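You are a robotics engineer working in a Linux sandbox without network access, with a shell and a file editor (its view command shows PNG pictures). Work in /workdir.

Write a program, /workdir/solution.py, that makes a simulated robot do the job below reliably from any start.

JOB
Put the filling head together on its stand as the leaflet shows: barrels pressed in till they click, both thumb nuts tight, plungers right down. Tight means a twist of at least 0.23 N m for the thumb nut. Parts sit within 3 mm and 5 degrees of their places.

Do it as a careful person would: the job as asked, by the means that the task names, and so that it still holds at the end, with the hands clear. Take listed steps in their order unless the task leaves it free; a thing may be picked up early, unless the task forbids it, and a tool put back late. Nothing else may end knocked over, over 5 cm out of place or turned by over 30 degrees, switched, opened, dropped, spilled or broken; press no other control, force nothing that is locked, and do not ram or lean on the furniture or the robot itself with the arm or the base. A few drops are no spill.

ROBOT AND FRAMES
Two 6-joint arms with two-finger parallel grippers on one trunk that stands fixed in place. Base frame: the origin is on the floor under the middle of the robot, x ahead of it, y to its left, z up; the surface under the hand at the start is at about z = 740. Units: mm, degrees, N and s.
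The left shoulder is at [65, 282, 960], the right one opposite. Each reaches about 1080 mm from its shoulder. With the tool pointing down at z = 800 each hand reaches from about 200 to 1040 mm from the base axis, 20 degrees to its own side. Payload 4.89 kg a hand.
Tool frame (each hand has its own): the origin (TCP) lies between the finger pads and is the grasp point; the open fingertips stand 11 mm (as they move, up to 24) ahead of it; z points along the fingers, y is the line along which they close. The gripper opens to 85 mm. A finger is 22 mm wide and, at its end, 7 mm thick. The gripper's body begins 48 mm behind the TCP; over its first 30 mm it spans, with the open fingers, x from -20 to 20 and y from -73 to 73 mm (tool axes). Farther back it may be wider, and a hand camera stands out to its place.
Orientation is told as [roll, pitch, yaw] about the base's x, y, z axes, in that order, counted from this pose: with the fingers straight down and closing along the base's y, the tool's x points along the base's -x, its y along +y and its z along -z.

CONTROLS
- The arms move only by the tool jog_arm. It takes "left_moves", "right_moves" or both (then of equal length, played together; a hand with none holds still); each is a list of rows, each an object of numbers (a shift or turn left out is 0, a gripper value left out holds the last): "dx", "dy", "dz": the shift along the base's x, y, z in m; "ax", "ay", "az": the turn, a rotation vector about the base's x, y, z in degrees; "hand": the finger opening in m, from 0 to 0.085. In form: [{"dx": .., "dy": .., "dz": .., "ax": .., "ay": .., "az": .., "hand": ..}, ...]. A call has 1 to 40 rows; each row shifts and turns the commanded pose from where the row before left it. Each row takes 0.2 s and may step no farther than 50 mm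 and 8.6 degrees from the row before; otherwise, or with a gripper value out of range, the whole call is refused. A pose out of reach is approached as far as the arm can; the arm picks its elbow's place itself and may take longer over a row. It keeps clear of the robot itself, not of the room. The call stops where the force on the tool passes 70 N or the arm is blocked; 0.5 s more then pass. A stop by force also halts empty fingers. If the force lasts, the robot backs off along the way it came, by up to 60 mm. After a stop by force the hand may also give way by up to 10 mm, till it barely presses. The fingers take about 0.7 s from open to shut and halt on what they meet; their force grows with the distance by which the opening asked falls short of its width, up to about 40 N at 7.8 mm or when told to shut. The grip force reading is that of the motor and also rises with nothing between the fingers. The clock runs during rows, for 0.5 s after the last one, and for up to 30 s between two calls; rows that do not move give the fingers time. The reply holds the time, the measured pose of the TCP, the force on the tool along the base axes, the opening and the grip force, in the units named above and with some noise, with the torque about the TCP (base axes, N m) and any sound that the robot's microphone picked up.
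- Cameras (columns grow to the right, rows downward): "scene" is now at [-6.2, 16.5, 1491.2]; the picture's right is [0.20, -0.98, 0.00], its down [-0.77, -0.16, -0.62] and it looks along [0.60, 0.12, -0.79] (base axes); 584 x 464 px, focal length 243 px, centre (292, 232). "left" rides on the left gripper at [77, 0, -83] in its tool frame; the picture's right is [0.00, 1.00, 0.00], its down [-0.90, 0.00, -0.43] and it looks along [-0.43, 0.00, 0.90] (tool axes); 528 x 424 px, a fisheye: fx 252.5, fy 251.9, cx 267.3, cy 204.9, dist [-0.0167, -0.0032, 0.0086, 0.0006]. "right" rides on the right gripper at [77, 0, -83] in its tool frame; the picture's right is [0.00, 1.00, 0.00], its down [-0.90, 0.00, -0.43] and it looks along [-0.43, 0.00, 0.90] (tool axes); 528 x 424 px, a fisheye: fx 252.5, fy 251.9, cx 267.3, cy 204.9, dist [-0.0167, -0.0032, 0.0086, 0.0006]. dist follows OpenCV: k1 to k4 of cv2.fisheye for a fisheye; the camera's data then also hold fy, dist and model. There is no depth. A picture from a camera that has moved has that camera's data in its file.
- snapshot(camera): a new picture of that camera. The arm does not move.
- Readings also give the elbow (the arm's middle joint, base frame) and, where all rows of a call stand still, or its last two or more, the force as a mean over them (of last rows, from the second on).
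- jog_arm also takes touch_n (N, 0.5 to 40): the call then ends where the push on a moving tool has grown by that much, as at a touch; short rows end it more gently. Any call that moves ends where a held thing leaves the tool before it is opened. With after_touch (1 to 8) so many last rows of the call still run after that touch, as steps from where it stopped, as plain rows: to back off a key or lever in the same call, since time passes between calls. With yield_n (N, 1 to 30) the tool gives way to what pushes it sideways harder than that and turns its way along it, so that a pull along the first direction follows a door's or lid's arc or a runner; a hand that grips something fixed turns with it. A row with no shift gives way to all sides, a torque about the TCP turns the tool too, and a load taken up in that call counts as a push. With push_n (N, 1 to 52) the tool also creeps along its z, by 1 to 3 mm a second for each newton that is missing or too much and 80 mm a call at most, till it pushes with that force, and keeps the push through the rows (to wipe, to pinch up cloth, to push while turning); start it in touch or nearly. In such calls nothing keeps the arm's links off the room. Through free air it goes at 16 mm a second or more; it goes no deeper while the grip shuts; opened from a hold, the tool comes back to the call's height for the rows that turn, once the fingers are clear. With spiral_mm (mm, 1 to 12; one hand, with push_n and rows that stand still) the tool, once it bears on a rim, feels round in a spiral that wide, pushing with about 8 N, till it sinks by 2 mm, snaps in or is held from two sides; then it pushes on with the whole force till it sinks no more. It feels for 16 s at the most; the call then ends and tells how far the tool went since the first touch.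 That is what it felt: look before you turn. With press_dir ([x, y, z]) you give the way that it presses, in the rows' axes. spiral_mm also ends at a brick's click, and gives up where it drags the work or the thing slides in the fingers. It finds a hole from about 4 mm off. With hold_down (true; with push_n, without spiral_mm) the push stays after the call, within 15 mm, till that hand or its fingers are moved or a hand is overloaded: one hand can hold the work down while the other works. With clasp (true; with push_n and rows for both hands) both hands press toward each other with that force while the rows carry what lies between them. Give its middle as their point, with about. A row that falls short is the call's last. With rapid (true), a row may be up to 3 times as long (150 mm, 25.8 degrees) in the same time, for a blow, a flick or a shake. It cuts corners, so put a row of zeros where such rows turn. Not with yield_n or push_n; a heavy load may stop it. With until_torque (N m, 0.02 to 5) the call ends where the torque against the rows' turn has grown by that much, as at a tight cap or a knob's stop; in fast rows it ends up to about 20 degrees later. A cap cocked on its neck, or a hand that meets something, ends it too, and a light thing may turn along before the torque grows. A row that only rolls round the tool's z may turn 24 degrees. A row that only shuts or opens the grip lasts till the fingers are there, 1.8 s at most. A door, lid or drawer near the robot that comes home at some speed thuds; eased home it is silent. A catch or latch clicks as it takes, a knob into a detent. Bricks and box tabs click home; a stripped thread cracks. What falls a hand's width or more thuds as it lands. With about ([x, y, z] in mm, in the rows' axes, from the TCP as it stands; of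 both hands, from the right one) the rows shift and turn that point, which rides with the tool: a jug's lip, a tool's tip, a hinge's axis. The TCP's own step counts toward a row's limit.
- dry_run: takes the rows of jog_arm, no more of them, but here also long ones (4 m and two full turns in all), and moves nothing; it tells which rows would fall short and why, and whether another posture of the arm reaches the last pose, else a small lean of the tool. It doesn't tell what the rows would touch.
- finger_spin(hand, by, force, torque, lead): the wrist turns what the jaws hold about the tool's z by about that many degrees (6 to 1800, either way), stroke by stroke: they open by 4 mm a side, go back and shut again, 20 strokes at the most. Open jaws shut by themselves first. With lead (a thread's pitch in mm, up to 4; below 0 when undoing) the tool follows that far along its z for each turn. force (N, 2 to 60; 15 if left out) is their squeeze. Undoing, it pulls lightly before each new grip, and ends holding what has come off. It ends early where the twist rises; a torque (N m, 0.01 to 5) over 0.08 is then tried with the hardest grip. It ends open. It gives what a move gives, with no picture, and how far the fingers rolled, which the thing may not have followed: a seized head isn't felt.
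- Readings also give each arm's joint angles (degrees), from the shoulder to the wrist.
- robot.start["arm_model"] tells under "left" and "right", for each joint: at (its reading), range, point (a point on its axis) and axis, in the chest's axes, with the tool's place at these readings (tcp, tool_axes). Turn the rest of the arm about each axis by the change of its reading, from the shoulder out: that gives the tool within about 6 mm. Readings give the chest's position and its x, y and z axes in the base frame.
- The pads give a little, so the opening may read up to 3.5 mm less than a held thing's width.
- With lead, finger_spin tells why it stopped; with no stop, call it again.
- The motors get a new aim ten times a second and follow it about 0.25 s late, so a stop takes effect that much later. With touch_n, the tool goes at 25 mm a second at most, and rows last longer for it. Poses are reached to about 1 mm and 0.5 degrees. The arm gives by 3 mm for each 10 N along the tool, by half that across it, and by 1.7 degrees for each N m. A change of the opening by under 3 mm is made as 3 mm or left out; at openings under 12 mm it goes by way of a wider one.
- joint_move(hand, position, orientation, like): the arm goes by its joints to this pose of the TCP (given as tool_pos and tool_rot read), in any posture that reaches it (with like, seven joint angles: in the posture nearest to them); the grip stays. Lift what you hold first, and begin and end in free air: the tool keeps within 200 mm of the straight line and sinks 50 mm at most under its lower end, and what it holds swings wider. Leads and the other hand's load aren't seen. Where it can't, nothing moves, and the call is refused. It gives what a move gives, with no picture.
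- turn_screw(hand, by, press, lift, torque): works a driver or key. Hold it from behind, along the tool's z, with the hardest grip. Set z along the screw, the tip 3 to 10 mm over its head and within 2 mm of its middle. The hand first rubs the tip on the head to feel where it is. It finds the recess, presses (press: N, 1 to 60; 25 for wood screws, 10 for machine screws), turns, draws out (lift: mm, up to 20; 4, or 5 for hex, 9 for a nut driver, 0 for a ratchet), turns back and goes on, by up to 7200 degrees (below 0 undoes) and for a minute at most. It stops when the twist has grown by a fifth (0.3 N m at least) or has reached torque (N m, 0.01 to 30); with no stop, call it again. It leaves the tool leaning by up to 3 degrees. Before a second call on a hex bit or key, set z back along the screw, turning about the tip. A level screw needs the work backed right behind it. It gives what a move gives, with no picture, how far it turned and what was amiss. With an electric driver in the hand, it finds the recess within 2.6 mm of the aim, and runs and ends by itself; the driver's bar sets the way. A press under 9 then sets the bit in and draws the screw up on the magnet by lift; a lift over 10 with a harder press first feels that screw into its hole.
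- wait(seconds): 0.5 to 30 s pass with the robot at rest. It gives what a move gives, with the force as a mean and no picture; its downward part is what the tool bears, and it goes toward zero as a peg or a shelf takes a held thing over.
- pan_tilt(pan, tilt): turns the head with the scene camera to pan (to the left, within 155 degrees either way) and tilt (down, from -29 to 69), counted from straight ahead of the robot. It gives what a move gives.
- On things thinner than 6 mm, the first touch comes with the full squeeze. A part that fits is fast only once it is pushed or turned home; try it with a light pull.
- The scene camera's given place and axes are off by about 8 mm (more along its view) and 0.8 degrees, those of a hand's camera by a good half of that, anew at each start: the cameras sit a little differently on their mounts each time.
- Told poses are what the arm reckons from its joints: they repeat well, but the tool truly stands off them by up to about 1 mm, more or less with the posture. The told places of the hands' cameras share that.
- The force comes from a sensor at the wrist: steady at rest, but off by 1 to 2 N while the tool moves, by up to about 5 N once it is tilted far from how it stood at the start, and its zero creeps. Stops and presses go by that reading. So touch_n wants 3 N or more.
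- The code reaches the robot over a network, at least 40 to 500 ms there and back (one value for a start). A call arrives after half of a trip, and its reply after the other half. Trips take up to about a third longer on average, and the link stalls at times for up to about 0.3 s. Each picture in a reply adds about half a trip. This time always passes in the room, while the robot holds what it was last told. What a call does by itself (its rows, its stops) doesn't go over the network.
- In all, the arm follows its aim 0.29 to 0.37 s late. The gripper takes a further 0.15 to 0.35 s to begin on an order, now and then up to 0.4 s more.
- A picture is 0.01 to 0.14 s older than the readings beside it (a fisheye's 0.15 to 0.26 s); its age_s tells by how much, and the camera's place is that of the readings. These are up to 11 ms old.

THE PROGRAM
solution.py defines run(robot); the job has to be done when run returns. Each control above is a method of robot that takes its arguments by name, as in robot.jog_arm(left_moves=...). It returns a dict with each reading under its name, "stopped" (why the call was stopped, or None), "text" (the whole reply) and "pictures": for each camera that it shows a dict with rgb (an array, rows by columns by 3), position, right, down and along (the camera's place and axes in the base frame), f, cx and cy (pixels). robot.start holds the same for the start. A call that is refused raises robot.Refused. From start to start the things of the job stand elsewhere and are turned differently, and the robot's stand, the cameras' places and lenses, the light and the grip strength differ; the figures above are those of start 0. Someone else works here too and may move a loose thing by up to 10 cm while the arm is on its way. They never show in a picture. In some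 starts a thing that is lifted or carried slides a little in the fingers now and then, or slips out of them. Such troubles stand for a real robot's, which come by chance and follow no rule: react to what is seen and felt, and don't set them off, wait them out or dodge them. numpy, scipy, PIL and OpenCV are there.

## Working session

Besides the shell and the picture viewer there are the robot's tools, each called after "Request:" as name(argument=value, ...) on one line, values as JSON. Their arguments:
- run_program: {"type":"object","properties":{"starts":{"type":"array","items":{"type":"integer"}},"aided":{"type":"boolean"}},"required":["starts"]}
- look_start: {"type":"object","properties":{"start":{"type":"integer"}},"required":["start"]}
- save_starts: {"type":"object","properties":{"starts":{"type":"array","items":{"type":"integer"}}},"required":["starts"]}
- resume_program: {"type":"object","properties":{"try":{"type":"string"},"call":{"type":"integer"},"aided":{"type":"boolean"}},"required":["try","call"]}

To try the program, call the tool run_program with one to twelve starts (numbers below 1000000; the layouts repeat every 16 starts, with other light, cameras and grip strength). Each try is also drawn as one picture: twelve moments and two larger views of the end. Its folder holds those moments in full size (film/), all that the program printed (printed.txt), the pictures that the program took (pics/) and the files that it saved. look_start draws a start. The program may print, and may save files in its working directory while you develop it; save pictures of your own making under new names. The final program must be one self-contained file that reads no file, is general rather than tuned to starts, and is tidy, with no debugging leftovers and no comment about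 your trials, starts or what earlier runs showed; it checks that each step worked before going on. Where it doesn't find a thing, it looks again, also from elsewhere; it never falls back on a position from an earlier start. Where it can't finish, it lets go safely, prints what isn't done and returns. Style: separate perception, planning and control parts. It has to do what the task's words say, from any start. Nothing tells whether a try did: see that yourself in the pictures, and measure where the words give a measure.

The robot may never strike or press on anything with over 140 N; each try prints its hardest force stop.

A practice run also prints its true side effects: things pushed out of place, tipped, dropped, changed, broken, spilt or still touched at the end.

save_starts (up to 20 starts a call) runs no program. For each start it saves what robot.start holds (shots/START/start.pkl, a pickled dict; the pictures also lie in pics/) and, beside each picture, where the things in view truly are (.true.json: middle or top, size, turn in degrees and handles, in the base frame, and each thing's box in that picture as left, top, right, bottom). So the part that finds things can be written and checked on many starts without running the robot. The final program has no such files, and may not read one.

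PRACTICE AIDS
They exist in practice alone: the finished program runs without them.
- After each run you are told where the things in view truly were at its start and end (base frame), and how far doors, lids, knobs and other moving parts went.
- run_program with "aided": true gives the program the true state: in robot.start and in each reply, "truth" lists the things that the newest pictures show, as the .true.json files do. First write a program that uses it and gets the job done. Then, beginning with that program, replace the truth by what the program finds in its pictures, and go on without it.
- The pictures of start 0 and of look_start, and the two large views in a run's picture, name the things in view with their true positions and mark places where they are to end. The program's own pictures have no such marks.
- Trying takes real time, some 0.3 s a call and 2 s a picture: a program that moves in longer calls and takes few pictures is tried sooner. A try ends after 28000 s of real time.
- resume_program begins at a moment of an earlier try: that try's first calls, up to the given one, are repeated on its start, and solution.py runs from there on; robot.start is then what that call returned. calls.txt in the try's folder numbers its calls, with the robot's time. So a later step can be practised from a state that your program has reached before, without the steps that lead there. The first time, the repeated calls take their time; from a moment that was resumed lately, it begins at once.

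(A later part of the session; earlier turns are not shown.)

```bash
cd /workdir && cat src/e_parts.py
```

```text
# ======================================================================================================
# Perception: the parts
# ======================================================================================================

# How a pose may vary (shifts, then turns): on a level top, freely, in a seat, and between the fingers.
FLAT, FREE = np.array([1, 1, 1e-3, 1e-3, 1e-3, 2.5]), np.array([1, 1, 1, 2.5, 2.5, 2.5])
SEATED, PINCHED = np.array([0.5, 0.5, 1.5, 0.7, 0.7, 0.3]), np.array([1, 0.3, 1, 0.15, 2, 0.15])


class Fit(namedtuple("Fit", "pose match share")):
    """A part's pose, with how well its colour (match) and its edges (share) agree with the pictures."""

    @property
    def merit(self):
        return self.match + self.share

    @property
    def sound(self):
        return self.match > 0.5 and self.share > 0.25 and self.merit > 0.92

    @property
    def plausible(self):
        """Enough for a part that is expected there: clear edges make up for a faint colour."""
        return self.sound or self.match > 0.25 and self.share > 0.42

    @property
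    def certain(self):
        return self.sound and self.merit > 1.25


def best_fit(fits):
    return max(fits, key=lambda fit: fit.merit, default=None)


class Sight:
    """The rays of some views that pass through a region, each with its vote for one kind of part."""

    def __init__(self, evidence, region, spacing):
        self.kind, self.views, self.hiders = evidence.kind, list(evidence.layers), evidence.hiders
        steps, bundles = spread(norm(region.half), spacing), [np.zeros((0, 8))]
        for view, layer in evidence.layers.items():
            eye = view.pose.p
            rays = Pose(region.pose.p - eye, axes_along(region.pose.p - eye)).to_world(grid(steps, steps, [0]))
            rays = unit(rays[np.isfinite(region.entry(eye, rays))])
            seen = sample(layer, view.project(eye + rays))
            bundles.append(np.hstack([np.tile(eye, (len(rays), 1)), rays, seen])[seen[:, 1] > 0])
        bundles = np.vstack(bundles)
        self.eyes, self.rays, self.votes, self.depths = bundles[:, :3], bundles[:, 3:6], bundles[:, 6], bundles[:, 7]
        self.ray_area = spacing ** 2

    def covered(self, poses, margin=0):
        """For each pose of the part, the rays on which its colour would show."""
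        places, axes = np.array([pose.p for pose in poses]), np.array([pose.R for pose in poses])
        eyes, rays = (self.eyes - places[:, None]) @ axes, self.rays @ axes
        return np.any([solid.grown(margin).entry(eyes, rays) < self.depths + 2 for solid in self.kind.painted], axis=0)

    def scores(self, poses):
        return np.concatenate([self.covered(poses[i:i + 8]) @ self.votes for i in range(0, len(poses), 8)])

    def match(self, pose):
        """From 0 to 1, how well the colour fills the part's outline and ends there; low where little is seen."""
        inside, around, shown = self.covered([pose])[0], self.covered([pose], 6)[0], (self.votes + 1) / 2
        return shown @ inside / (inside.sum() + 0.7 * shown @ (around & ~inside) + 50 / self.ray_area)


def near(solids, points, reach):
    return [solid for solid in solids if np.min(solid.distance(points)) < reach]


def showing(views, point, count):
    """So many views that have the point in their picture: near ones, from sides that differ."""
    views, chosen = [view for view in views if view.sees(point, 20)], []
    while views and len(chosen) < count:
        def drawback(view):
            apart = min([angle(view.pose.p - point, other.pose.p - point) for other in chosen] + [20])
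            return norm(point - view.pose.p) * (2 - apart / 20)
        chosen.append(min(views, key=drawback))
        views.remove(chosen[-1])
    return chosen


def body_middle(kind, pose):
    return Pose(pose.to_world(kind.blob))


def resting_guesses(kind, tilt, seed, reach, step):
    """Poses in which a round part rests at this tilt on the table, with its colour's middle near the seed.

    Reach (along the part and across it) and step say how far from it and how densely.
    """
    guesses, span = [], 180 if kind.reversible else 360
    for yaw in [0] if tilt % 180 == 0 else np.arange(0, span, min(20, 400 / kind.size + 2)):
        axes = turn(yaw * Z) @ turn(tilt * Y)
        offset = axes @ kind.blob * [1, 1, 0] - kind.height(axes) * Z
        shifts = grid(spread(reach[0], step), spread(reach[1], step), [0]) @ turn(-yaw * Z)
        guesses += [Pose(seed - offset + shift, axes) for shift in shifts]
    return guesses


def climb(sight, pose, spreads, pivot=None):
    """Searches at random, ever closer, for the nearby pose that the colours back best."""
    random, pivot = np.random.default_rng(1), pivot or body_middle(sight.kind, pose)
    offset, middle = pivot.inverse() * pose, np.zeros(6)
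    for _ in range(5):
        steps = middle + spreads * random.standard_normal((16 * np.sum(spreads > 0.05), 6))
        elite = steps[np.argsort(-sight.scores([pivot.nudged(step) * offset for step in steps]))[:len(steps) // 6]]
        middle, spreads = elite.mean(axis=0), 0.7 * elite.std(axis=0) + 0.3 * spreads
    return pivot.nudged(middle) * offset


def clearest_rod(views, poses):
    """Of these poses of a plunger, the one in which the flanks of its rod, collar and piston show best."""
    heights = np.arange(-55, 42, 4)
    radii = np.max([solid.half[0] * (np.abs(heights - solid.pose.p[2]) < solid.half[2]) for solid in PLUNGER.solids], axis=0)
    axes = np.array([pose.axis for pose in poses])[:, None]
    middles, scores = np.array([pose.p for pose in poses])[:, None] + heights[:, None] * axes, 0
    for view in views:
        aside = unit(np.cross(axes, middles - view.pose.p))
        inner, outer = ([sample(view.rgb, view.project(middles + side * (radii[:, None] + step) * aside)) for side in (-1, 1)]
                        for step in (-1.5, 1.5))
        contrast = norm(np.subtract(inner, outer)).min(axis=0) * view.sees(middles)
        scores += np.sqrt(np.minimum(contrast, 40)).sum(axis=1)
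    return poses[scores.argmax()]


def aim_rod(sight, pose, table):
    """A plunger's pose with its knob where it is, and its rod turned to where the pictures show it."""
    knob = pose.to_world(PLUNGER.blob)
    for spacing, reach in ((3, 180), (0.8, 4)):
        axes = [axis for axis in directions(pose.axis, reach, spacing) if knob[2] - 105 * axis[2] > table]
        pose = clearest_rod(sight.views, [Pose(knob - PLUNGER.blob[2] * axis, axes_along(axis)) for axis in axes] + [pose])
    return pose


def refine(sight, pose, spreads, pivot=None):
    """The fit that the part's edges give, starting from this pose."""
    kind = sight.kind
    pose, share = fit_edges(kind.looks, pose, sight.views, near(sight.hiders, pose.p, 150), spreads, (3, 2, 1.5),
                            2.5 if kind.round else 5, pivot or body_middle(kind, pose))
    return Fit(pose, sight.match(pose), share)


def intrusion(kind, pose, solids, table):
    """How deep the part would lie in the table or in another solid; below zero, how far it keeps from them."""
    skin = pose.to_world(kind.skin)
    return max([table - skin[:, 2].min()] + [-solid.distance(skin).min() for solid in solids])


def close_sight(evidence, pose):
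    kind = evidence.kind
    return Sight(evidence, kind.body.moved(pose).grown(20 if kind is NOZZLE else 12), kind.grain)


def fit_resting(sight, pose, spreads, table):
    """Refines the pose of a loose part.

    It is doubted where it would lie within other things or hang in the air, and where too few views tell its depth.
    """
    if sight.kind is PLUNGER:
        pose, spreads = aim_rod(sight, pose, table), FREE
    fit = refine(sight, pose, 2 * spreads)
    depth = intrusion(sight.kind, fit.pose, sight.hiders, table)
    doubt = 0.05 * np.clip(depth - 0.7, 0, 5) + 0.02 * np.clip(-depth - 2, 0, 9)
    if spreads is FREE:
        seen = sum(view.sees(fit.pose.to_world(sight.kind.skin)).mean() for view in sight.views)
        doubt += 0.02 + 0.5 * max(0, 1.6 - seen)
    return fit._replace(share=fit.share - doubt)


def fit_on_table(evidence, seed):
    """The fits of a round part that rests on the table and explains the colour over the seed."""
    kind = evidence.kind
    coarse = Sight(evidence, post(*seed[:2], 2 * kind.size, seed[2], seed[2] + 30), 2 * kind.grain)
    most = 0
    for tilt in kind.tilts:
        long = kind.size > 20 and tilt != 0
        guesses = resting_guesses(kind, tilt, seed, (kind.size if long else 9, 9), 3 * kind.grain)
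        scores = coarse.scores(guesses) * coarse.ray_area
        if scores.max() < 0.6 * most + 30:
            continue
        pose, most = guesses[scores.argmax()], max(most, scores.max())
        sight = close_sight(evidence, pose)
        if not long:
            middle = np.mean([guesses[i].to_world(kind.blob) for i in np.argsort(-scores)[:len(scores) // 9 + 1]], axis=0)
            guesses = resting_guesses(kind, tilt, np.r_[middle[:2], seed[2]], (3.6, 3.6), 2.4)
            pose = guesses[sight.scores(guesses).argmax()]
        pose = climb(sight, pose, (3 if long else 2) * FLAT)
        yield fit_resting(sight, pose, FLAT, seed[2])
        if near(evidence.hiders, pose.to_world(kind.skin), 2.5):
            yield fit_resting(sight, climb(sight, pose, 1.8 * FREE), FREE, seed[2])


def search_area(scene, around, cell):
    """The map of the table, or of its part round a point."""
    low, high = np.maximum(scene.bounds[0], [-500, -640]), np.minimum(scene.bounds[1], [500, 640])
    if around is not None:
        middle = np.clip(scene.station.to_local(around)[:2], low, high)
        low, high = np.maximum(low, middle - 220), np.minimum(high, middle + 220)
    return TableMap(scene.station, low, high, cell)


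def table_seeds(evidence, table):
    """Points on the table, best first, over which the views agree on the colour."""
    total, count = evidence.votes(table.points(12))
    backing = cv2.GaussianBlur(total / (count + 0.25), (0, 0), 1.5)
    for _ in range(12):
        index = np.unravel_index(backing.argmax(), backing.shape)
        if backing[index] > 0.2:
            cv2.circle(backing, (int(index[1]), int(index[0])), 7, -1, -1)
            yield table.place(index)


class Hull:
    """The space over a map of the table in cells, each with how well the views agree on the colour there."""

    def __init__(self, evidence, table, shunned):
        self.kind, self.cell, self.corner = evidence.kind, table.cell, Pose(table.place((0, 0)), table.frame.R)
        shape = table.shape + (int(220 / self.cell),)
        self.points = self.corner.to_world(grid(*map(np.arange, shape)) * self.cell)
        total, count = np.zeros((2, len(self.points)))
        for view in evidence.layers:
            hopeful = np.flatnonzero(total > 0.5 * count - 2.9)
            votes, seen = evidence.of([view]).votes(self.points[hopeful])
            total[hopeful] += votes
            count[hopeful] += seen
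        self.backing = (total / (count + 1)).reshape(shape)
        self.promise = gaussian_filter(self.backing, 4 / self.cell).ravel() * (count > 1.5)
        self.drop(shunned, 12)

    def drop(self, solids, margin):
        """Takes no more seeds from within or near these solids."""
        for solid in solids:
            cells = np.flatnonzero(self.promise > 0)
            self.promise[cells[solid.distance(self.points[cells]) < margin]] = 0

    def seeds(self):
        for _ in range(8):
            if self.promise.max() > 0.15:
                seed = self.points[self.promise.argmax()]
                self.drop([Box(Pose(seed), [0, 0, 0])], 12 + self.kind.size / 3)
                yield seed

    def backing_at(self, points):
        return map_coordinates(self.backing, np.moveaxis(self.corner.to_local(points) / self.cell, -1, 0), order=0, cval=-1)

    def guesses(self, seed):
        """Poses of a round part, turned any way, that pass through the seed and fill the hull best."""
        kind = self.kind
        core = np.vstack([solid.pose.to_world(grid(*[spread(half, 10) for half in solid.half])) for solid in kind.painted])
        axes = Rotation.random(600, random_state=3).as_matrix()
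        places = [seed - axes @ (kind.blob + step * Z) for step in (spread(kind.size - 10, 10) if kind.size > 20 else [0])]
        scores = [self.backing_at(place[:, None] + core @ axes.transpose(0, 2, 1)).sum(axis=1) for place in places]
        best = np.unravel_index(np.argsort(-np.ravel(scores))[:100 if kind.size > 20 else 300], np.shape(scores))
        return [Pose(places[step][turned], axes[turned]) for step, turned in zip(*best)]

    def bars(self):
        """Poses of the plate, best first, along whose length the hull is full and round which it is empty."""
        cells, half, random = self.points[self.promise > 0.1], self.kind.size, np.random.default_rng(4)
        first, second = random.choice(cells, (2, 80000)) if len(cells) else np.zeros((2, 0, 3))
        apart = np.abs(norm(second - first) - 1.4 * half) < 0.6 * half
        first, second = first[apart][:12000], second[apart][:12000]
        along = unit(second - first)
        middles = (first + second) / 2 + (second - first - 2 * half * along) * random.uniform(-0.5, 0.5, (len(along), 1))
        aside = unit(np.cross(along, Z + 1e-3 * X))
        lines = middles[:, None] + spread(half, 15)[:, None] * along[:, None]
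        beside = [lines + side * 32 * way[:, None] for side in (-1, 1) for way in (aside, np.cross(along, aside))]
        scores = self.backing_at(lines).mean(axis=1) - 0.7 * np.maximum(self.backing_at(np.array(beside)), 0).mean(axis=(0, 2))
        for _ in range(6):
            if scores.max(initial=0) > 0.1:
                best = scores.argmax()
                scores[norm(lines[:, [0, -1]] - middles[best] - (lines[:, [0, -1]] - middles[best]) @ np.outer(
                    along[best], along[best])).max(axis=1) < 30] = 0
                yield Pose(middles[best], np.column_stack([aside[best], along[best], cross(aside[best], along[best])]))


def fit_plate(evidence, bar, table):
    """The fits of the plate, however it leans, that lies about along this bar."""
    coarse = Sight(evidence, Box(bar, [32, PLATE.size + 35, 32]), 6.5)
    guesses = [bar.nudged([0, shift, 0, 0, roll, 0]) for shift in range(-24, 25, 12) for roll in range(0, 180, 20)]
    pose = climb(coarse, guesses[coarse.scores(guesses).argmax()], np.array([5, 8, 5, 3, 18, 3]))
    if coarse.match(pose) > 0.4:
        sight = close_sight(evidence, pose)
        pose = climb(sight, pose, np.array([1.5, 2.5, 1.5, 1, 7, 1]))
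        for roll in (0, -10, 10):
            yield fit_resting(sight, pose.nudged([0, 0, 0, 0, roll, 0]), FREE, table)
        level = Pose(np.r_[pose.p[:2], table + PLATE.body.half[2]], axes_from(Z, pose.R[:, 1]))
        if norm(level.p - pose.p) < 8:
            yield fit_resting(sight, climb(sight, level, 2 * FLAT), FLAT, table)


def fit_anyhow(evidence, guesses, table):
    """The fits of a round part that may lean or lie on other things, from guesses of its pose."""
    kind = evidence.kind
    coarse = Sight(evidence, kind.body.moved(guesses[0]).grown(30), 2 * kind.grain)
    starts = []
    for index in np.argsort(-coarse.scores(guesses)):
        if len(starts) < 3 and all(abs(guesses[index].axis @ start.axis) < 0.85 for start in starts):
            starts.append(guesses[index])
    for start in starts + ([] if kind.reversible or kind is PLUNGER else [turned_over(kind, starts[0])]):
        turns = [5, 5, 0] if kind is BARREL else [14, 14, 0]
        pose = climb(coarse, start, np.r_[4, 4, 4, turns])
        sight = close_sight(evidence, pose)
        yield fit_resting(sight, climb(sight, pose, np.r_[1.5, 1.5, 1.5, np.divide(turns, 2)]), FREE, table)


def turned_over(kind, pose):
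    return pose * Pose(2 * kind.blob, turn(180 * X))


def overlap(kind, pose, other):
    return np.mean(kind.body.moved(other).distance(pose.to_world(kind.body.grown(-3).skin(4))) < 0) > 0.1


def fit_upright(evidence, pose, rise):
    """The fit of a part that stands in a rack or a seat: at this pose, or so much higher at the most."""
    body = evidence.kind.body.moved(pose.shifted(rise / 2 * Z))
    sight = Sight(evidence, type(body)(body.pose, body.half + [14, 14, 14 + rise / 2]), evidence.kind.grain)
    guesses = [pose] + [pose.shifted(height * Z) for height in np.arange(2, rise + 0.1, 2)]
    return best_fit(refine(sight, guesses[index], SEATED) for index in {0, sight.scores(guesses).argmax()})


def find_parts(kind, scene, views, wanted, around=None):
    """Up to so many parts of the kind that the scene doesn't hold yet, the most certain first."""
    evidence, fits = Evidence(kind, views, scene), []

    def chosen():
        distinct = []
        for fit in sorted(fits, key=lambda fit: -fit.merit):
            if fit.sound and not any(overlap(kind, fit.pose, other.pose) for other in distinct):
                distinct.append(fit)
        return distinct[:wanted]

    def unexplained(point):
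        certain = [fit for fit in chosen() if fit.certain]
        return len(certain) < wanted and all(kind.body.moved(fit.pose).distance(point) > 6 for fit in certain)

    places = [(scene.station * Pose(place), 0) for place in RACKED.get(kind, [])]
    for pose, rise in places + [(scene.seat(kind, index), kind.entry) for index in scene.open_seats(kind)]:
        if all(norm(part.pose.p - pose.p) > 10 for part in scene.parts if part.kind is kind):
            fit = fit_upright(evidence.of(showing(views, pose.p, 6)), pose, rise)
            fits += [fit] * int(fit.share > 0.35)
    if kind is PLATE:
        for bar in Hull(evidence, search_area(scene, around, 5.0), scene.surroundings).bars():
            found = list(fit_plate(evidence.of(showing(views, bar.p, 5)), bar, scene.table))
            fits += found
            if any(fit.certain for fit in found):
                break
        return [Part(kind, fit.pose) for fit in chosen()]
    for seed in table_seeds(evidence, search_area(scene, around, 3.0)):
        if unexplained(seed + 10 * Z):
            fits += fit_on_table(evidence.of(showing(views, seed, 6)), seed)
    if sum(fit.certain for fit in chosen()) < wanted:
        hull = Hull(evidence, search_area(scene, around, 5.0), scene.surroundings)
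        hull.drop([kind.body.moved(fit.pose) for fit in chosen() if fit.certain], 8)
        for seed in hull.seeds():
            if unexplained(seed):
                fits += fit_anyhow(evidence.of(showing(views, seed, 6)), hull.guesses(seed), scene.table)
    return [Part(kind, fit.pose) for fit in chosen()]


def fit_again(part, view, scene):
    """The fit of a resting part in a new, close view, near where it was."""
    sight = close_sight(Evidence(part.kind, [view], scene, [part]), part.pose)
    kept, slid = (refine(sight, pose, FLAT) for pose in (part.pose, climb(sight, part.pose, 2 * FLAT)))
    return slid if slid.merit > kept.merit + 0.03 else kept


def fit_held(part, tool, views, scene):
    """The fit of a part that may have slid between the fingers of the tool."""
    sight = close_sight(Evidence(part.kind, views, scene, [part]), part.pose)
    pivot = tool.nudged([0, 0, 12, 0, 0, 0])
    poses = [climb(sight, part.pose, 4 * PINCHED, pivot)]
    if part.kind is PLUNGER:
        slides = grid(np.arange(-4, 5, 2), [0], np.arange(-8, 13, 2), [0], np.arange(-20, 21), [0])
        offset = pivot.inverse() * part.pose
        poses.append(clearest_rod(views, [pivot.nudged(slide) * offset for slide in slides]))
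    kept = refine(sight, part.pose, PINCHED / (4 - 1.5 * len(views)), pivot)
    slid = best_fit(refine(sight, pose, 2 * PINCHED, pivot) for pose in poses)
    return slid if slid.merit > kept.merit + 0.05 else kept
```

```bash
cd /workdir && cat src/k_arm.py src/l_space.py src/n_hand.py
```

```text
# ======================================================================================================
# Planning: reach
# ======================================================================================================

class ArmModel:
    """Closed-form kinematics of one arm, in the posture that it starts in (elbow up)."""

    JOINTS = (0, 1, 3, 4, 5, 6)

    def __init__(self, model, chest):
        point = np.array(model["point"]) + chest
        axis = np.array(model["axis"])
        tool = Pose(np.array(model["tcp"]) + chest, np.array(model["tool_axes"]).T)
        side = unit(axis[1])
        self.base = point[0]
        self.wrist_to_tcp = (tool.p - point[5]) @ tool.axis
        wrist = tool.p - self.wrist_to_tcp * tool.axis
        self.offsets = [(q - self.base) @ side for q in (point[1], point[4], wrist)]
        self.upper, self.fore, self.link = (
            norm(cross(b - a, side))
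            for a, b in ((point[1], point[3]), (point[3], point[4]), (point[4], wrist)))
        self.limits = np.array(model["range"])[list(self.JOINTS)]
        angles, _, own_axes = self._solve(tool)
        self.signs = np.sign(np.sum(axis[list(self.JOINTS)] * own_axes, axis=1))
        self.zeros = np.array(model["at"])[list(self.JOINTS)] - self.signs * angles

    def _solve(self, tool, slack=0.0):
        wrist = tool.p - self.wrist_to_tcp * tool.axis
        flat = (wrist - self.base)[:2]
        if np.hypot(*flat) < abs(self.offsets[2]) + 60 + 30 * slack:
            return None
        azimuth = np.degrees(np.arctan2(flat[1], flat[0]) - np.arcsin(self.offsets[2] / np.hypot(*flat)))
        out, side = heading(azimuth), heading(azimuth + 90)
        link = unit(cross(tool.axis, side))
        knuckle = wrist - self.link * link
        span = knuckle - self.base - self.offsets[2] * side
        reach = norm(span)
        if not 150 < reach < self.upper + self.fore - 2 - 12 * slack:
            return None
        lift = np.arccos((self.upper ** 2 + reach ** 2 - self.fore ** 2) / (2 * self.upper * reach))
        upper = turn(-np.degrees(lift) * side) @ span * (self.upper / reach)
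        angles = np.array([
            azimuth, angle_about(out, upper, side), angle_about(upper, span - upper, side),
            angle_about(span - upper, link, side), angle_about(side, tool.axis, link),
            angle_about(link, tool.R[:, 0], tool.axis)])
        shoulder, fore = (self.base + offset * side for offset in self.offsets[:2])
        outward = np.sign(self.offsets[2]) * side
        limbs = [(shoulder, shoulder + upper, 62), (fore + upper, fore + span, 48),
                 (fore + span - 15 * outward, knuckle, 52), (knuckle - 15 * link, wrist, 52),
                 (wrist - 15 * tool.axis, wrist + 60 * tool.axis, 48)]
        return angles, limbs, np.array([Z, side, side, side, link, tool.axis])

    def posture(self, tool, slack=1.0):
        """Joint angles and limbs (capsules: end, end, radius), or None where the pose is out of reach."""
        solved = self._solve(tool, slack)
        if solved is None:
            return None
        middle = self.limits.mean(axis=1)
        joints = middle + wrap(self.zeros + self.signs * solved[0] - middle)
        if np.any(joints < self.limits[:, 0] + 4 * slack) or np.any(joints > self.limits[:, 1] - 4 * slack):
            return None
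        if abs(abs(joints[4]) - 90) > 70 - 5 * slack:
            return None
        return joints, solved[1]


def tilt_and_roll(axes):
    tilt = swing(-Z, axes[:, 2])
    return rotvec(tilt), angle_about(Y, tilt.T @ axes[:, 1], Z)


def hand_axes(yaw, lean=0.0):
    """Fingers down, with the camera looking along yaw; lean raises the fingers toward that side."""
    return turn(yaw * Z) @ turn(-lean * Y) @ TOOL_DOWN


def glide(arm, start, goal):
    """The poses of a straight move, up to 16 mm and 4 degrees apart; None where the arm can't follow.

    The hand rolls the long way round where the wrist doesn't allow the short one.
    """
    (tilt, roll), (last_tilt, last_roll) = tilt_and_roll(start.R), tilt_and_roll(goal.R)
    short, first = wrap(last_roll - roll), arm.posture(start, slack=0)
    for rolled in (short, short - np.copysign(360, short)):
        count = int(max(norm(goal.p - start.p) / 16, (norm(last_tilt - tilt) + abs(rolled)) / 4)) + 1
        poses = [Pose(start.p + u * (goal.p - start.p),
                      turn(tilt + u * (last_tilt - tilt)) @ hand_axes(roll + u * rolled))
                 for u in np.arange(1, count + 1) / count]
        postures = [first] + [arm.posture(pose, slack=0.5) for pose in poses]
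        if all(postures) and np.abs(np.diff([joints for joints, _ in postures], axis=0)).max() < 25:
            return poses
    return None


# ======================================================================================================
# Planning: free space
# ======================================================================================================

TRUNK = block(0, 0, 150, 250, 0, 1600)
ROOMY = 14.0

# The balls that stand for an arm: the limb of each, and how far along it. The upper arm may meet the trunk's box.
BALL_LIMBS = np.repeat(np.arange(5), [9, 9, 3, 3, 3])
BALL_SHARES = np.r_[np.linspace(0, 1, 9), np.linspace(0.3, 1, 9), [0, 0.5, 1] * 3]


class Cloud:
    """Points on a body, in small clumps, each clump with the margin that it is given."""

    def __init__(self, *groups):
        clumps = [(clump, margin) for points, margin in groups for clump in self._split(points)]
        self.points = np.array([np.resize(clump, (20, 3)) for clump, _ in clumps])
        self.margins = np.array([margin for _, margin in clumps])
        self.middles = self.points.mean(axis=1)
        self.radii = norm(self.points - self.middles[:, None]).max(axis=1)

    def _split(self, points):
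        if len(points) <= 20:
            return [points]
        ordered = points[np.argsort(points[:, np.ptp(points, axis=0).argmax()], kind="stable")]
        return [clump for half in np.array_split(ordered, 2) for clump in self._split(half)]


def outer_skin(solids, spacing):
    skins = [solid.skin(spacing) for solid in solids]
    return np.vstack([skin[np.all([other.distance(skin) > -0.5 for other in solids], axis=0)] for skin in skins])


@lru_cache(maxsize=None)
def hand_cloud(opening):
    solids = finger_solids(opening)
    tips = [solid for index, solid in enumerate(solids) if index % 5 < 2]
    links = [solid for solid in solids if solid not in tips]
    return Cloud((outer_skin(tips, 4), 0), (outer_skin(links, 8), 2), (outer_skin(PALM_SOLIDS + MOUNTED_SOLIDS, 14), 7))


@lru_cache(maxsize=None)
def part_cloud(kind):
    return Cloud((kind.skin, 0))


def limb_solids(arm, tool):
    posture = arm.posture(tool, slack=0)
    return [Cylinder(Pose((a + b) / 2, axes_along(b - a)), [radius, radius, norm(b - a) / 2 + radius / 2])
            for a, b, radius in (posture[1] if posture else [])]


def arm_hull(arm, tool):
    """A generous hull of an arm and its hand."""
    hand = placed([post(0, 0, 72, -150, 25), block(70, 0, 42, 28, -135, -68)], tool)
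    return hand + [limb.grown(8) for limb in limb_solids(arm, tool)]


class Space:
    """Where one arm may go: within its reach, above the floor and clear of the trunk and the solids."""

    def __init__(self, arm, solids, floor):
        self.arm, self.floor, solids = arm, floor, [TRUNK] + solids
        self.places, self.axes, self.halves, self.round, corners = map(np.array, zip(
            *[(solid.pose.p, solid.pose.R, solid.half, isinstance(solid, Cylinder), solid.corners) for solid in solids]))
        self.low, self.high = corners.min(axis=1), corners.max(axis=1)

    def _distances(self, which, points):
        local = np.abs((points - self.places[which, None]) @ self.axes[which])
        x, y, z = np.moveaxis(local, 2, 0)
        round_ = self.round[which, None]
        x, y, z = (np.where(round_, np.hypot(x, y), x), y * ~round_, z) - self.halves[which].T[..., None]
        outside = np.sqrt(np.maximum(x, 0) ** 2 + np.maximum(y, 0) ** 2 + np.maximum(z, 0) ** 2)
        return outside + np.minimum(np.maximum(np.maximum(x, y), z), 0)

    def _ball_gaps(self, middles, radii, enough):
        """The solids that come near any of the balls, and each one's gap to each ball."""
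        reach = radii[:, None] + enough
        boxed = (self.low < (middles + reach).max(axis=0)) & (self.high > (middles - reach).min(axis=0))
        which = np.flatnonzero(boxed.all(axis=1))
        return which, self._distances(which, middles) - radii

    def body_gap(self, cloud, pose, enough=ROOMY):
        """From a body to the nearest solid, less its margins; enough at the most."""
        which, gaps = self._ball_gaps(pose.to_world(cloud.middles), cloud.radii + cloud.margins, enough)
        solids, clumps = np.nonzero(gaps < enough)
        gaps = self._distances(which[solids], pose.to_world(cloud.points[clumps])) - cloud.margins[clumps, None]
        return gaps.min(initial=enough)

    def gap(self, tool, opening, load=None, enough=ROOMY, slack=1.0):
        """How far the arm, the hand and its load (kind, pose in the tool) keep from the solids; below zero if not."""
        for cloud, pose in [(hand_cloud(round(opening)), tool)] + ([(part_cloud(load[0]), tool * load[1])] if load else []):
            if ((cloud.points @ pose.R[2]).min(axis=1) - cloud.margins).min() + pose.p[2] < self.floor:
                return -np.inf
            enough = self.body_gap(cloud, pose, enough)
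            if enough < -3:
                return enough
        posture = self.arm.posture(tool, slack)
        if posture is None:
            return -np.inf
        starts, ends, radii = (np.array(column)[BALL_LIMBS] for column in zip(*posture[1]))
        middles, radii = starts + BALL_SHARES[:, None] * (ends - starts), radii + 8
        if (middles[:, 2] - radii).min() < self.floor:
            return -np.inf
        which, gaps = self._ball_gaps(middles, radii, enough)
        return gaps[(which > 0)[:, None] | (BALL_LIMBS > 0)].min(initial=enough)

    def gap_along(self, tool, shift, opening, enough):
        """The least gap on a short straight move."""
        for share in np.linspace(1, 0, int(norm(shift) / 10) + 1, endpoint=False):
            enough = self.gap(tool.shifted(share * shift), opening, None, enough)
            if enough < 0:
                break
        return enough

    def route(self, start, goal, opening, load=None, patience=60):
        """The legs (each a glide) of a clear way that rises no more than it must, or None."""
        ends = [(pose, self.gap(pose, opening, load, slack=0)) for pose in (start, goal)]
        if ends[1][1] < 0:
            return None

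        def clear(pose, berth):
            wanted = min([berth] + [max(gap, -2) + berth / 90 * norm(pose.p - end.p) for end, gap in ends])
            return self.gap(pose, opening, load, wanted, slack=0) > wanted - 1

        @lru_cache(maxsize=None)
        def leg(a, b, berth):
            poses = glide(self.arm, a, b) or []
            return poses if all(clear(pose, berth) for pose in poses[1::2] + poses[::2]) else []

        for berth in (ROOMY, ROOMY / 2.5):
            for vias in self._detours(start, goal, patience):
                corners = list(zip([start] + vias, vias + [goal]))
                if all(leg(a, b, berth) for a, b in corners):
                    return [leg(a, b, berth) for a, b in corners]
        return None

    def _detours(self, start, goal, patience):
        yield []
        heights = [self.floor + rise for rise in (80, 120, 160, 200, 250, 310)]
        raised = {(pose, height): pose.shifted((height - pose.p[2]) * Z) for pose in (start, goal) for height in heights
                  if height > pose.p[2] + 15}
        for height in heights:
            first, last = ([raised[pose, height]] if (pose, height) in raised else [] for pose in (start, goal))
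            yield from (first, last, first + last)
        random = np.random.default_rng(2)
        exits, entries = ([[]] + [[pose.shifted(reach * way)] for reach in (30, 70, 130)
                                  for way in (Z, -pose.axis, unit(Z - X))] for pose in (start, goal))
        for attempt in range(patience):
            place = (start.p + goal.p) / 2 + [-80, 0, 0] + random.normal(0, 110, 3)
            place[2] = self.floor + random.uniform(150, 380)
            middle = [Pose(place, hand_axes(tilt_and_roll(random.choice([start, goal]).R)[1]))] * (attempt % 3 > 0)
            yield exits[random.integers(len(exits))] + middle + entries[random.integers(len(entries))]


def viewpoints(camera, point):
    """Tool poses from which the camera sees the point, well clear of the fingers."""
    for distance, yaw, lean in product((230, 300), range(-180, 180, 30), (-55, -40, -25, -5, 15, 35)):
        axes, ahead = hand_axes(yaw, lean), unit([0.1 if lean < -30 else -0.27, 0, 1])
        yield Pose(point - axes @ (camera.mount.p + distance * ahead), axes)


# ======================================================================================================
# Control: one hand
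# ======================================================================================================

TOUCH = 5.0
STILL = [{}, {}]


class Mishap(Exception):
    """A step that didn't go as planned."""


class Dropped(Mishap):
    """The part has left the fingers."""


def rows_through(start, poses):
    """The rows of a move. The robot takes shifts in tenths of a mm, so the rounding is kept from adding up."""
    shifts = np.diff(np.round([pose.p - start.p for pose in [start] + poses], 1), axis=0) / 1000
    turns = [rotvec(b.R @ a.R.T) for a, b in zip([start] + poses, poses)]
    return [dict(zip(("dx", "dy", "dz", "ax", "ay", "az"), np.r_[step].tolist())) for step in zip(shifts, turns)]


class Hand:
    """One arm with its gripper and its camera, and the part that it holds."""

    def __init__(self, robot, side, readings):
        self.robot, self.side, self.readings = robot, side, readings
        self.sign = 1 if side == "left" else -1
        self.arm = ArmModel(robot.start["arm_model"][side], readings["chest position"])
        self.camera = Camera(robot.start["pictures"][side], self.told)
        self.park = Pose([380, 480 * self.sign, TABLE_HEIGHT + 380], TOOL_DOWN)
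        self.part = self.held = self.width = None
        self.clicks = 0

    @property
    def told(self):
        axes = Rotation.from_euler("xyz", self.readings[f"{self.side}_tool_rot"], degrees=True).as_matrix()
        return Pose(self.readings[f"{self.side}_tool_pos"], axes @ TOOL_DOWN)

    @property
    def pose(self):
        return self.told.shifted(self.camera.arm_error)

    @property
    def opening(self):
        return min(self.readings[f"{self.side}_width"], WIDEST)

    @property
    def parked(self):
        return norm(self.pose.p - self.park.p) < 20

    @property
    def load(self):
        return self.part and (self.part.kind, self.held)

    @property
    def solids(self):
        gripper = [solid.grown(0.8) for solid in finger_solids(round(self.opening)) + PALM_SOLIDS + MOUNTED_SOLIDS]
        return placed(gripper, self.pose) + limb_solids(self.arm, self.pose)

    def view(self, other, picture=None):
        """The given picture, or else a new one, as a view in which the other hand may show."""
        picture = picture or self.robot.snapshot(camera=self.side)["pictures"][self.side]
        return View(self.camera, picture, self.told, self.opening, other.solids)

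    def _call(self, control, **arguments):
        """Runs one control and takes in its readings; returns why it stopped early, if it did."""
        try:
            reply = control(**arguments)
        except self.robot.Refused as refusal:
            raise Mishap(f"the {self.side} arm refused a move: {refusal}") from None
        self.readings.update(reply)
        self.clicks += any(line.startswith("heard") and ("snap" in line or "click" in line)
                           for line in reply["text"].splitlines())
        stopped = reply["stopped"] or ""
        if self.part:
            self.part.pose = self.pose * self.held
            if self.opening < 1.5 or "left the tool" in stopped and self.opening < self.width - 1:
                raise Dropped(f"the {self.part.kind.name} slipped out of the {self.side} hand")
            if self.opening < self.width - 4:
                self.width = self.opening
                raise Mishap(f"the {self.part.kind.name} has turned in the {self.side} hand")
        return stopped

    def jog(self, rows, **options):
        for first in range(0, len(rows), 40):
            stopped = self._call(self.robot.jog_arm, **{f"{self.side}_moves": rows[first:first + 40]}, **options)
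            if stopped:
                return stopped
        return ""

    def _aimable(self, goal):
        """The nearest pose that lies whole millimetres away: the arm aims no finer."""
        return Pose(self.pose.p + np.round(goal.p - self.pose.p), goal.R)

    def follow(self, legs, opening=None):
        """Goes through free air along the legs of a route, halting at each corner, and then sets the fingers."""
        goal = self._aimable(legs[-1][-1])
        poses = [pose for leg in legs for pose in leg[(len(leg) + 1) % 2::2] + leg[-1:]]
        rows = rows_through(self.pose, poses + [goal])
        if opening is not None and abs(opening - self.opening) > 1:
            rows.append({"hand": opening / 1000})
        stopped = self.jog(rows)
        if stopped or norm(self.pose.p - goal.p) > 6:
            raise Mishap(f"the {self.side} arm didn't get where it was sent: {stopped or 'out of reach'}")

    def feel(self, *legs, touch=TOUCH):
        """Goes straight to each pose in turn, at its pace in mm a row, up to a touch; returns the way left."""
        poses = [self.pose]
        for goal, pace in legs:
            start, goal = poses[-1], self._aimable(goal)
            shift, twisted = goal.p - start.p, rotvec(goal.R @ start.R.T)
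            count = int(max(norm(shift) / pace, norm(twisted) / 3)) + 1
            poses += [Pose(start.p + u * shift, turn(u * twisted) @ start.R) for u in np.arange(1, count + 1) / count]
        self.jog(rows_through(poses[0], poses[1:]) + STILL, touch_n=touch)
        return norm(poses[-1].p - self.pose.p)

    def shift(self, shift, pace=5, touch=TOUCH):
        return self.feel((self.pose.shifted(shift), pace), touch=touch)

    def press(self, force):
        """Pushes down till the push has grown by this much; False if nothing stands against it."""
        return self.shift(-(force / 2 + 10) * Z, 1.2, force) > 2

    def shut(self):
        self.jog([{"hand": 0.0}] + STILL)

    def hold(self, part, held):
        self.part, self.held, self.width = part, held, self.opening
        part.pose = self.pose * held

    def let_go(self, opening):
        self.part = None
        self.jog([{"hand": min(opening, WIDEST) / 1000}] + STILL)

    def screw(self, degrees, pitch, torque):
        """Turns what lies between the fingers, by so much or up to this torque; True if it got to the torque."""
        self.part = None
        return "torque asked for" in self._call(self.robot.finger_spin, hand=self.side, by=degrees, lead=pitch, torque=torque)
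```

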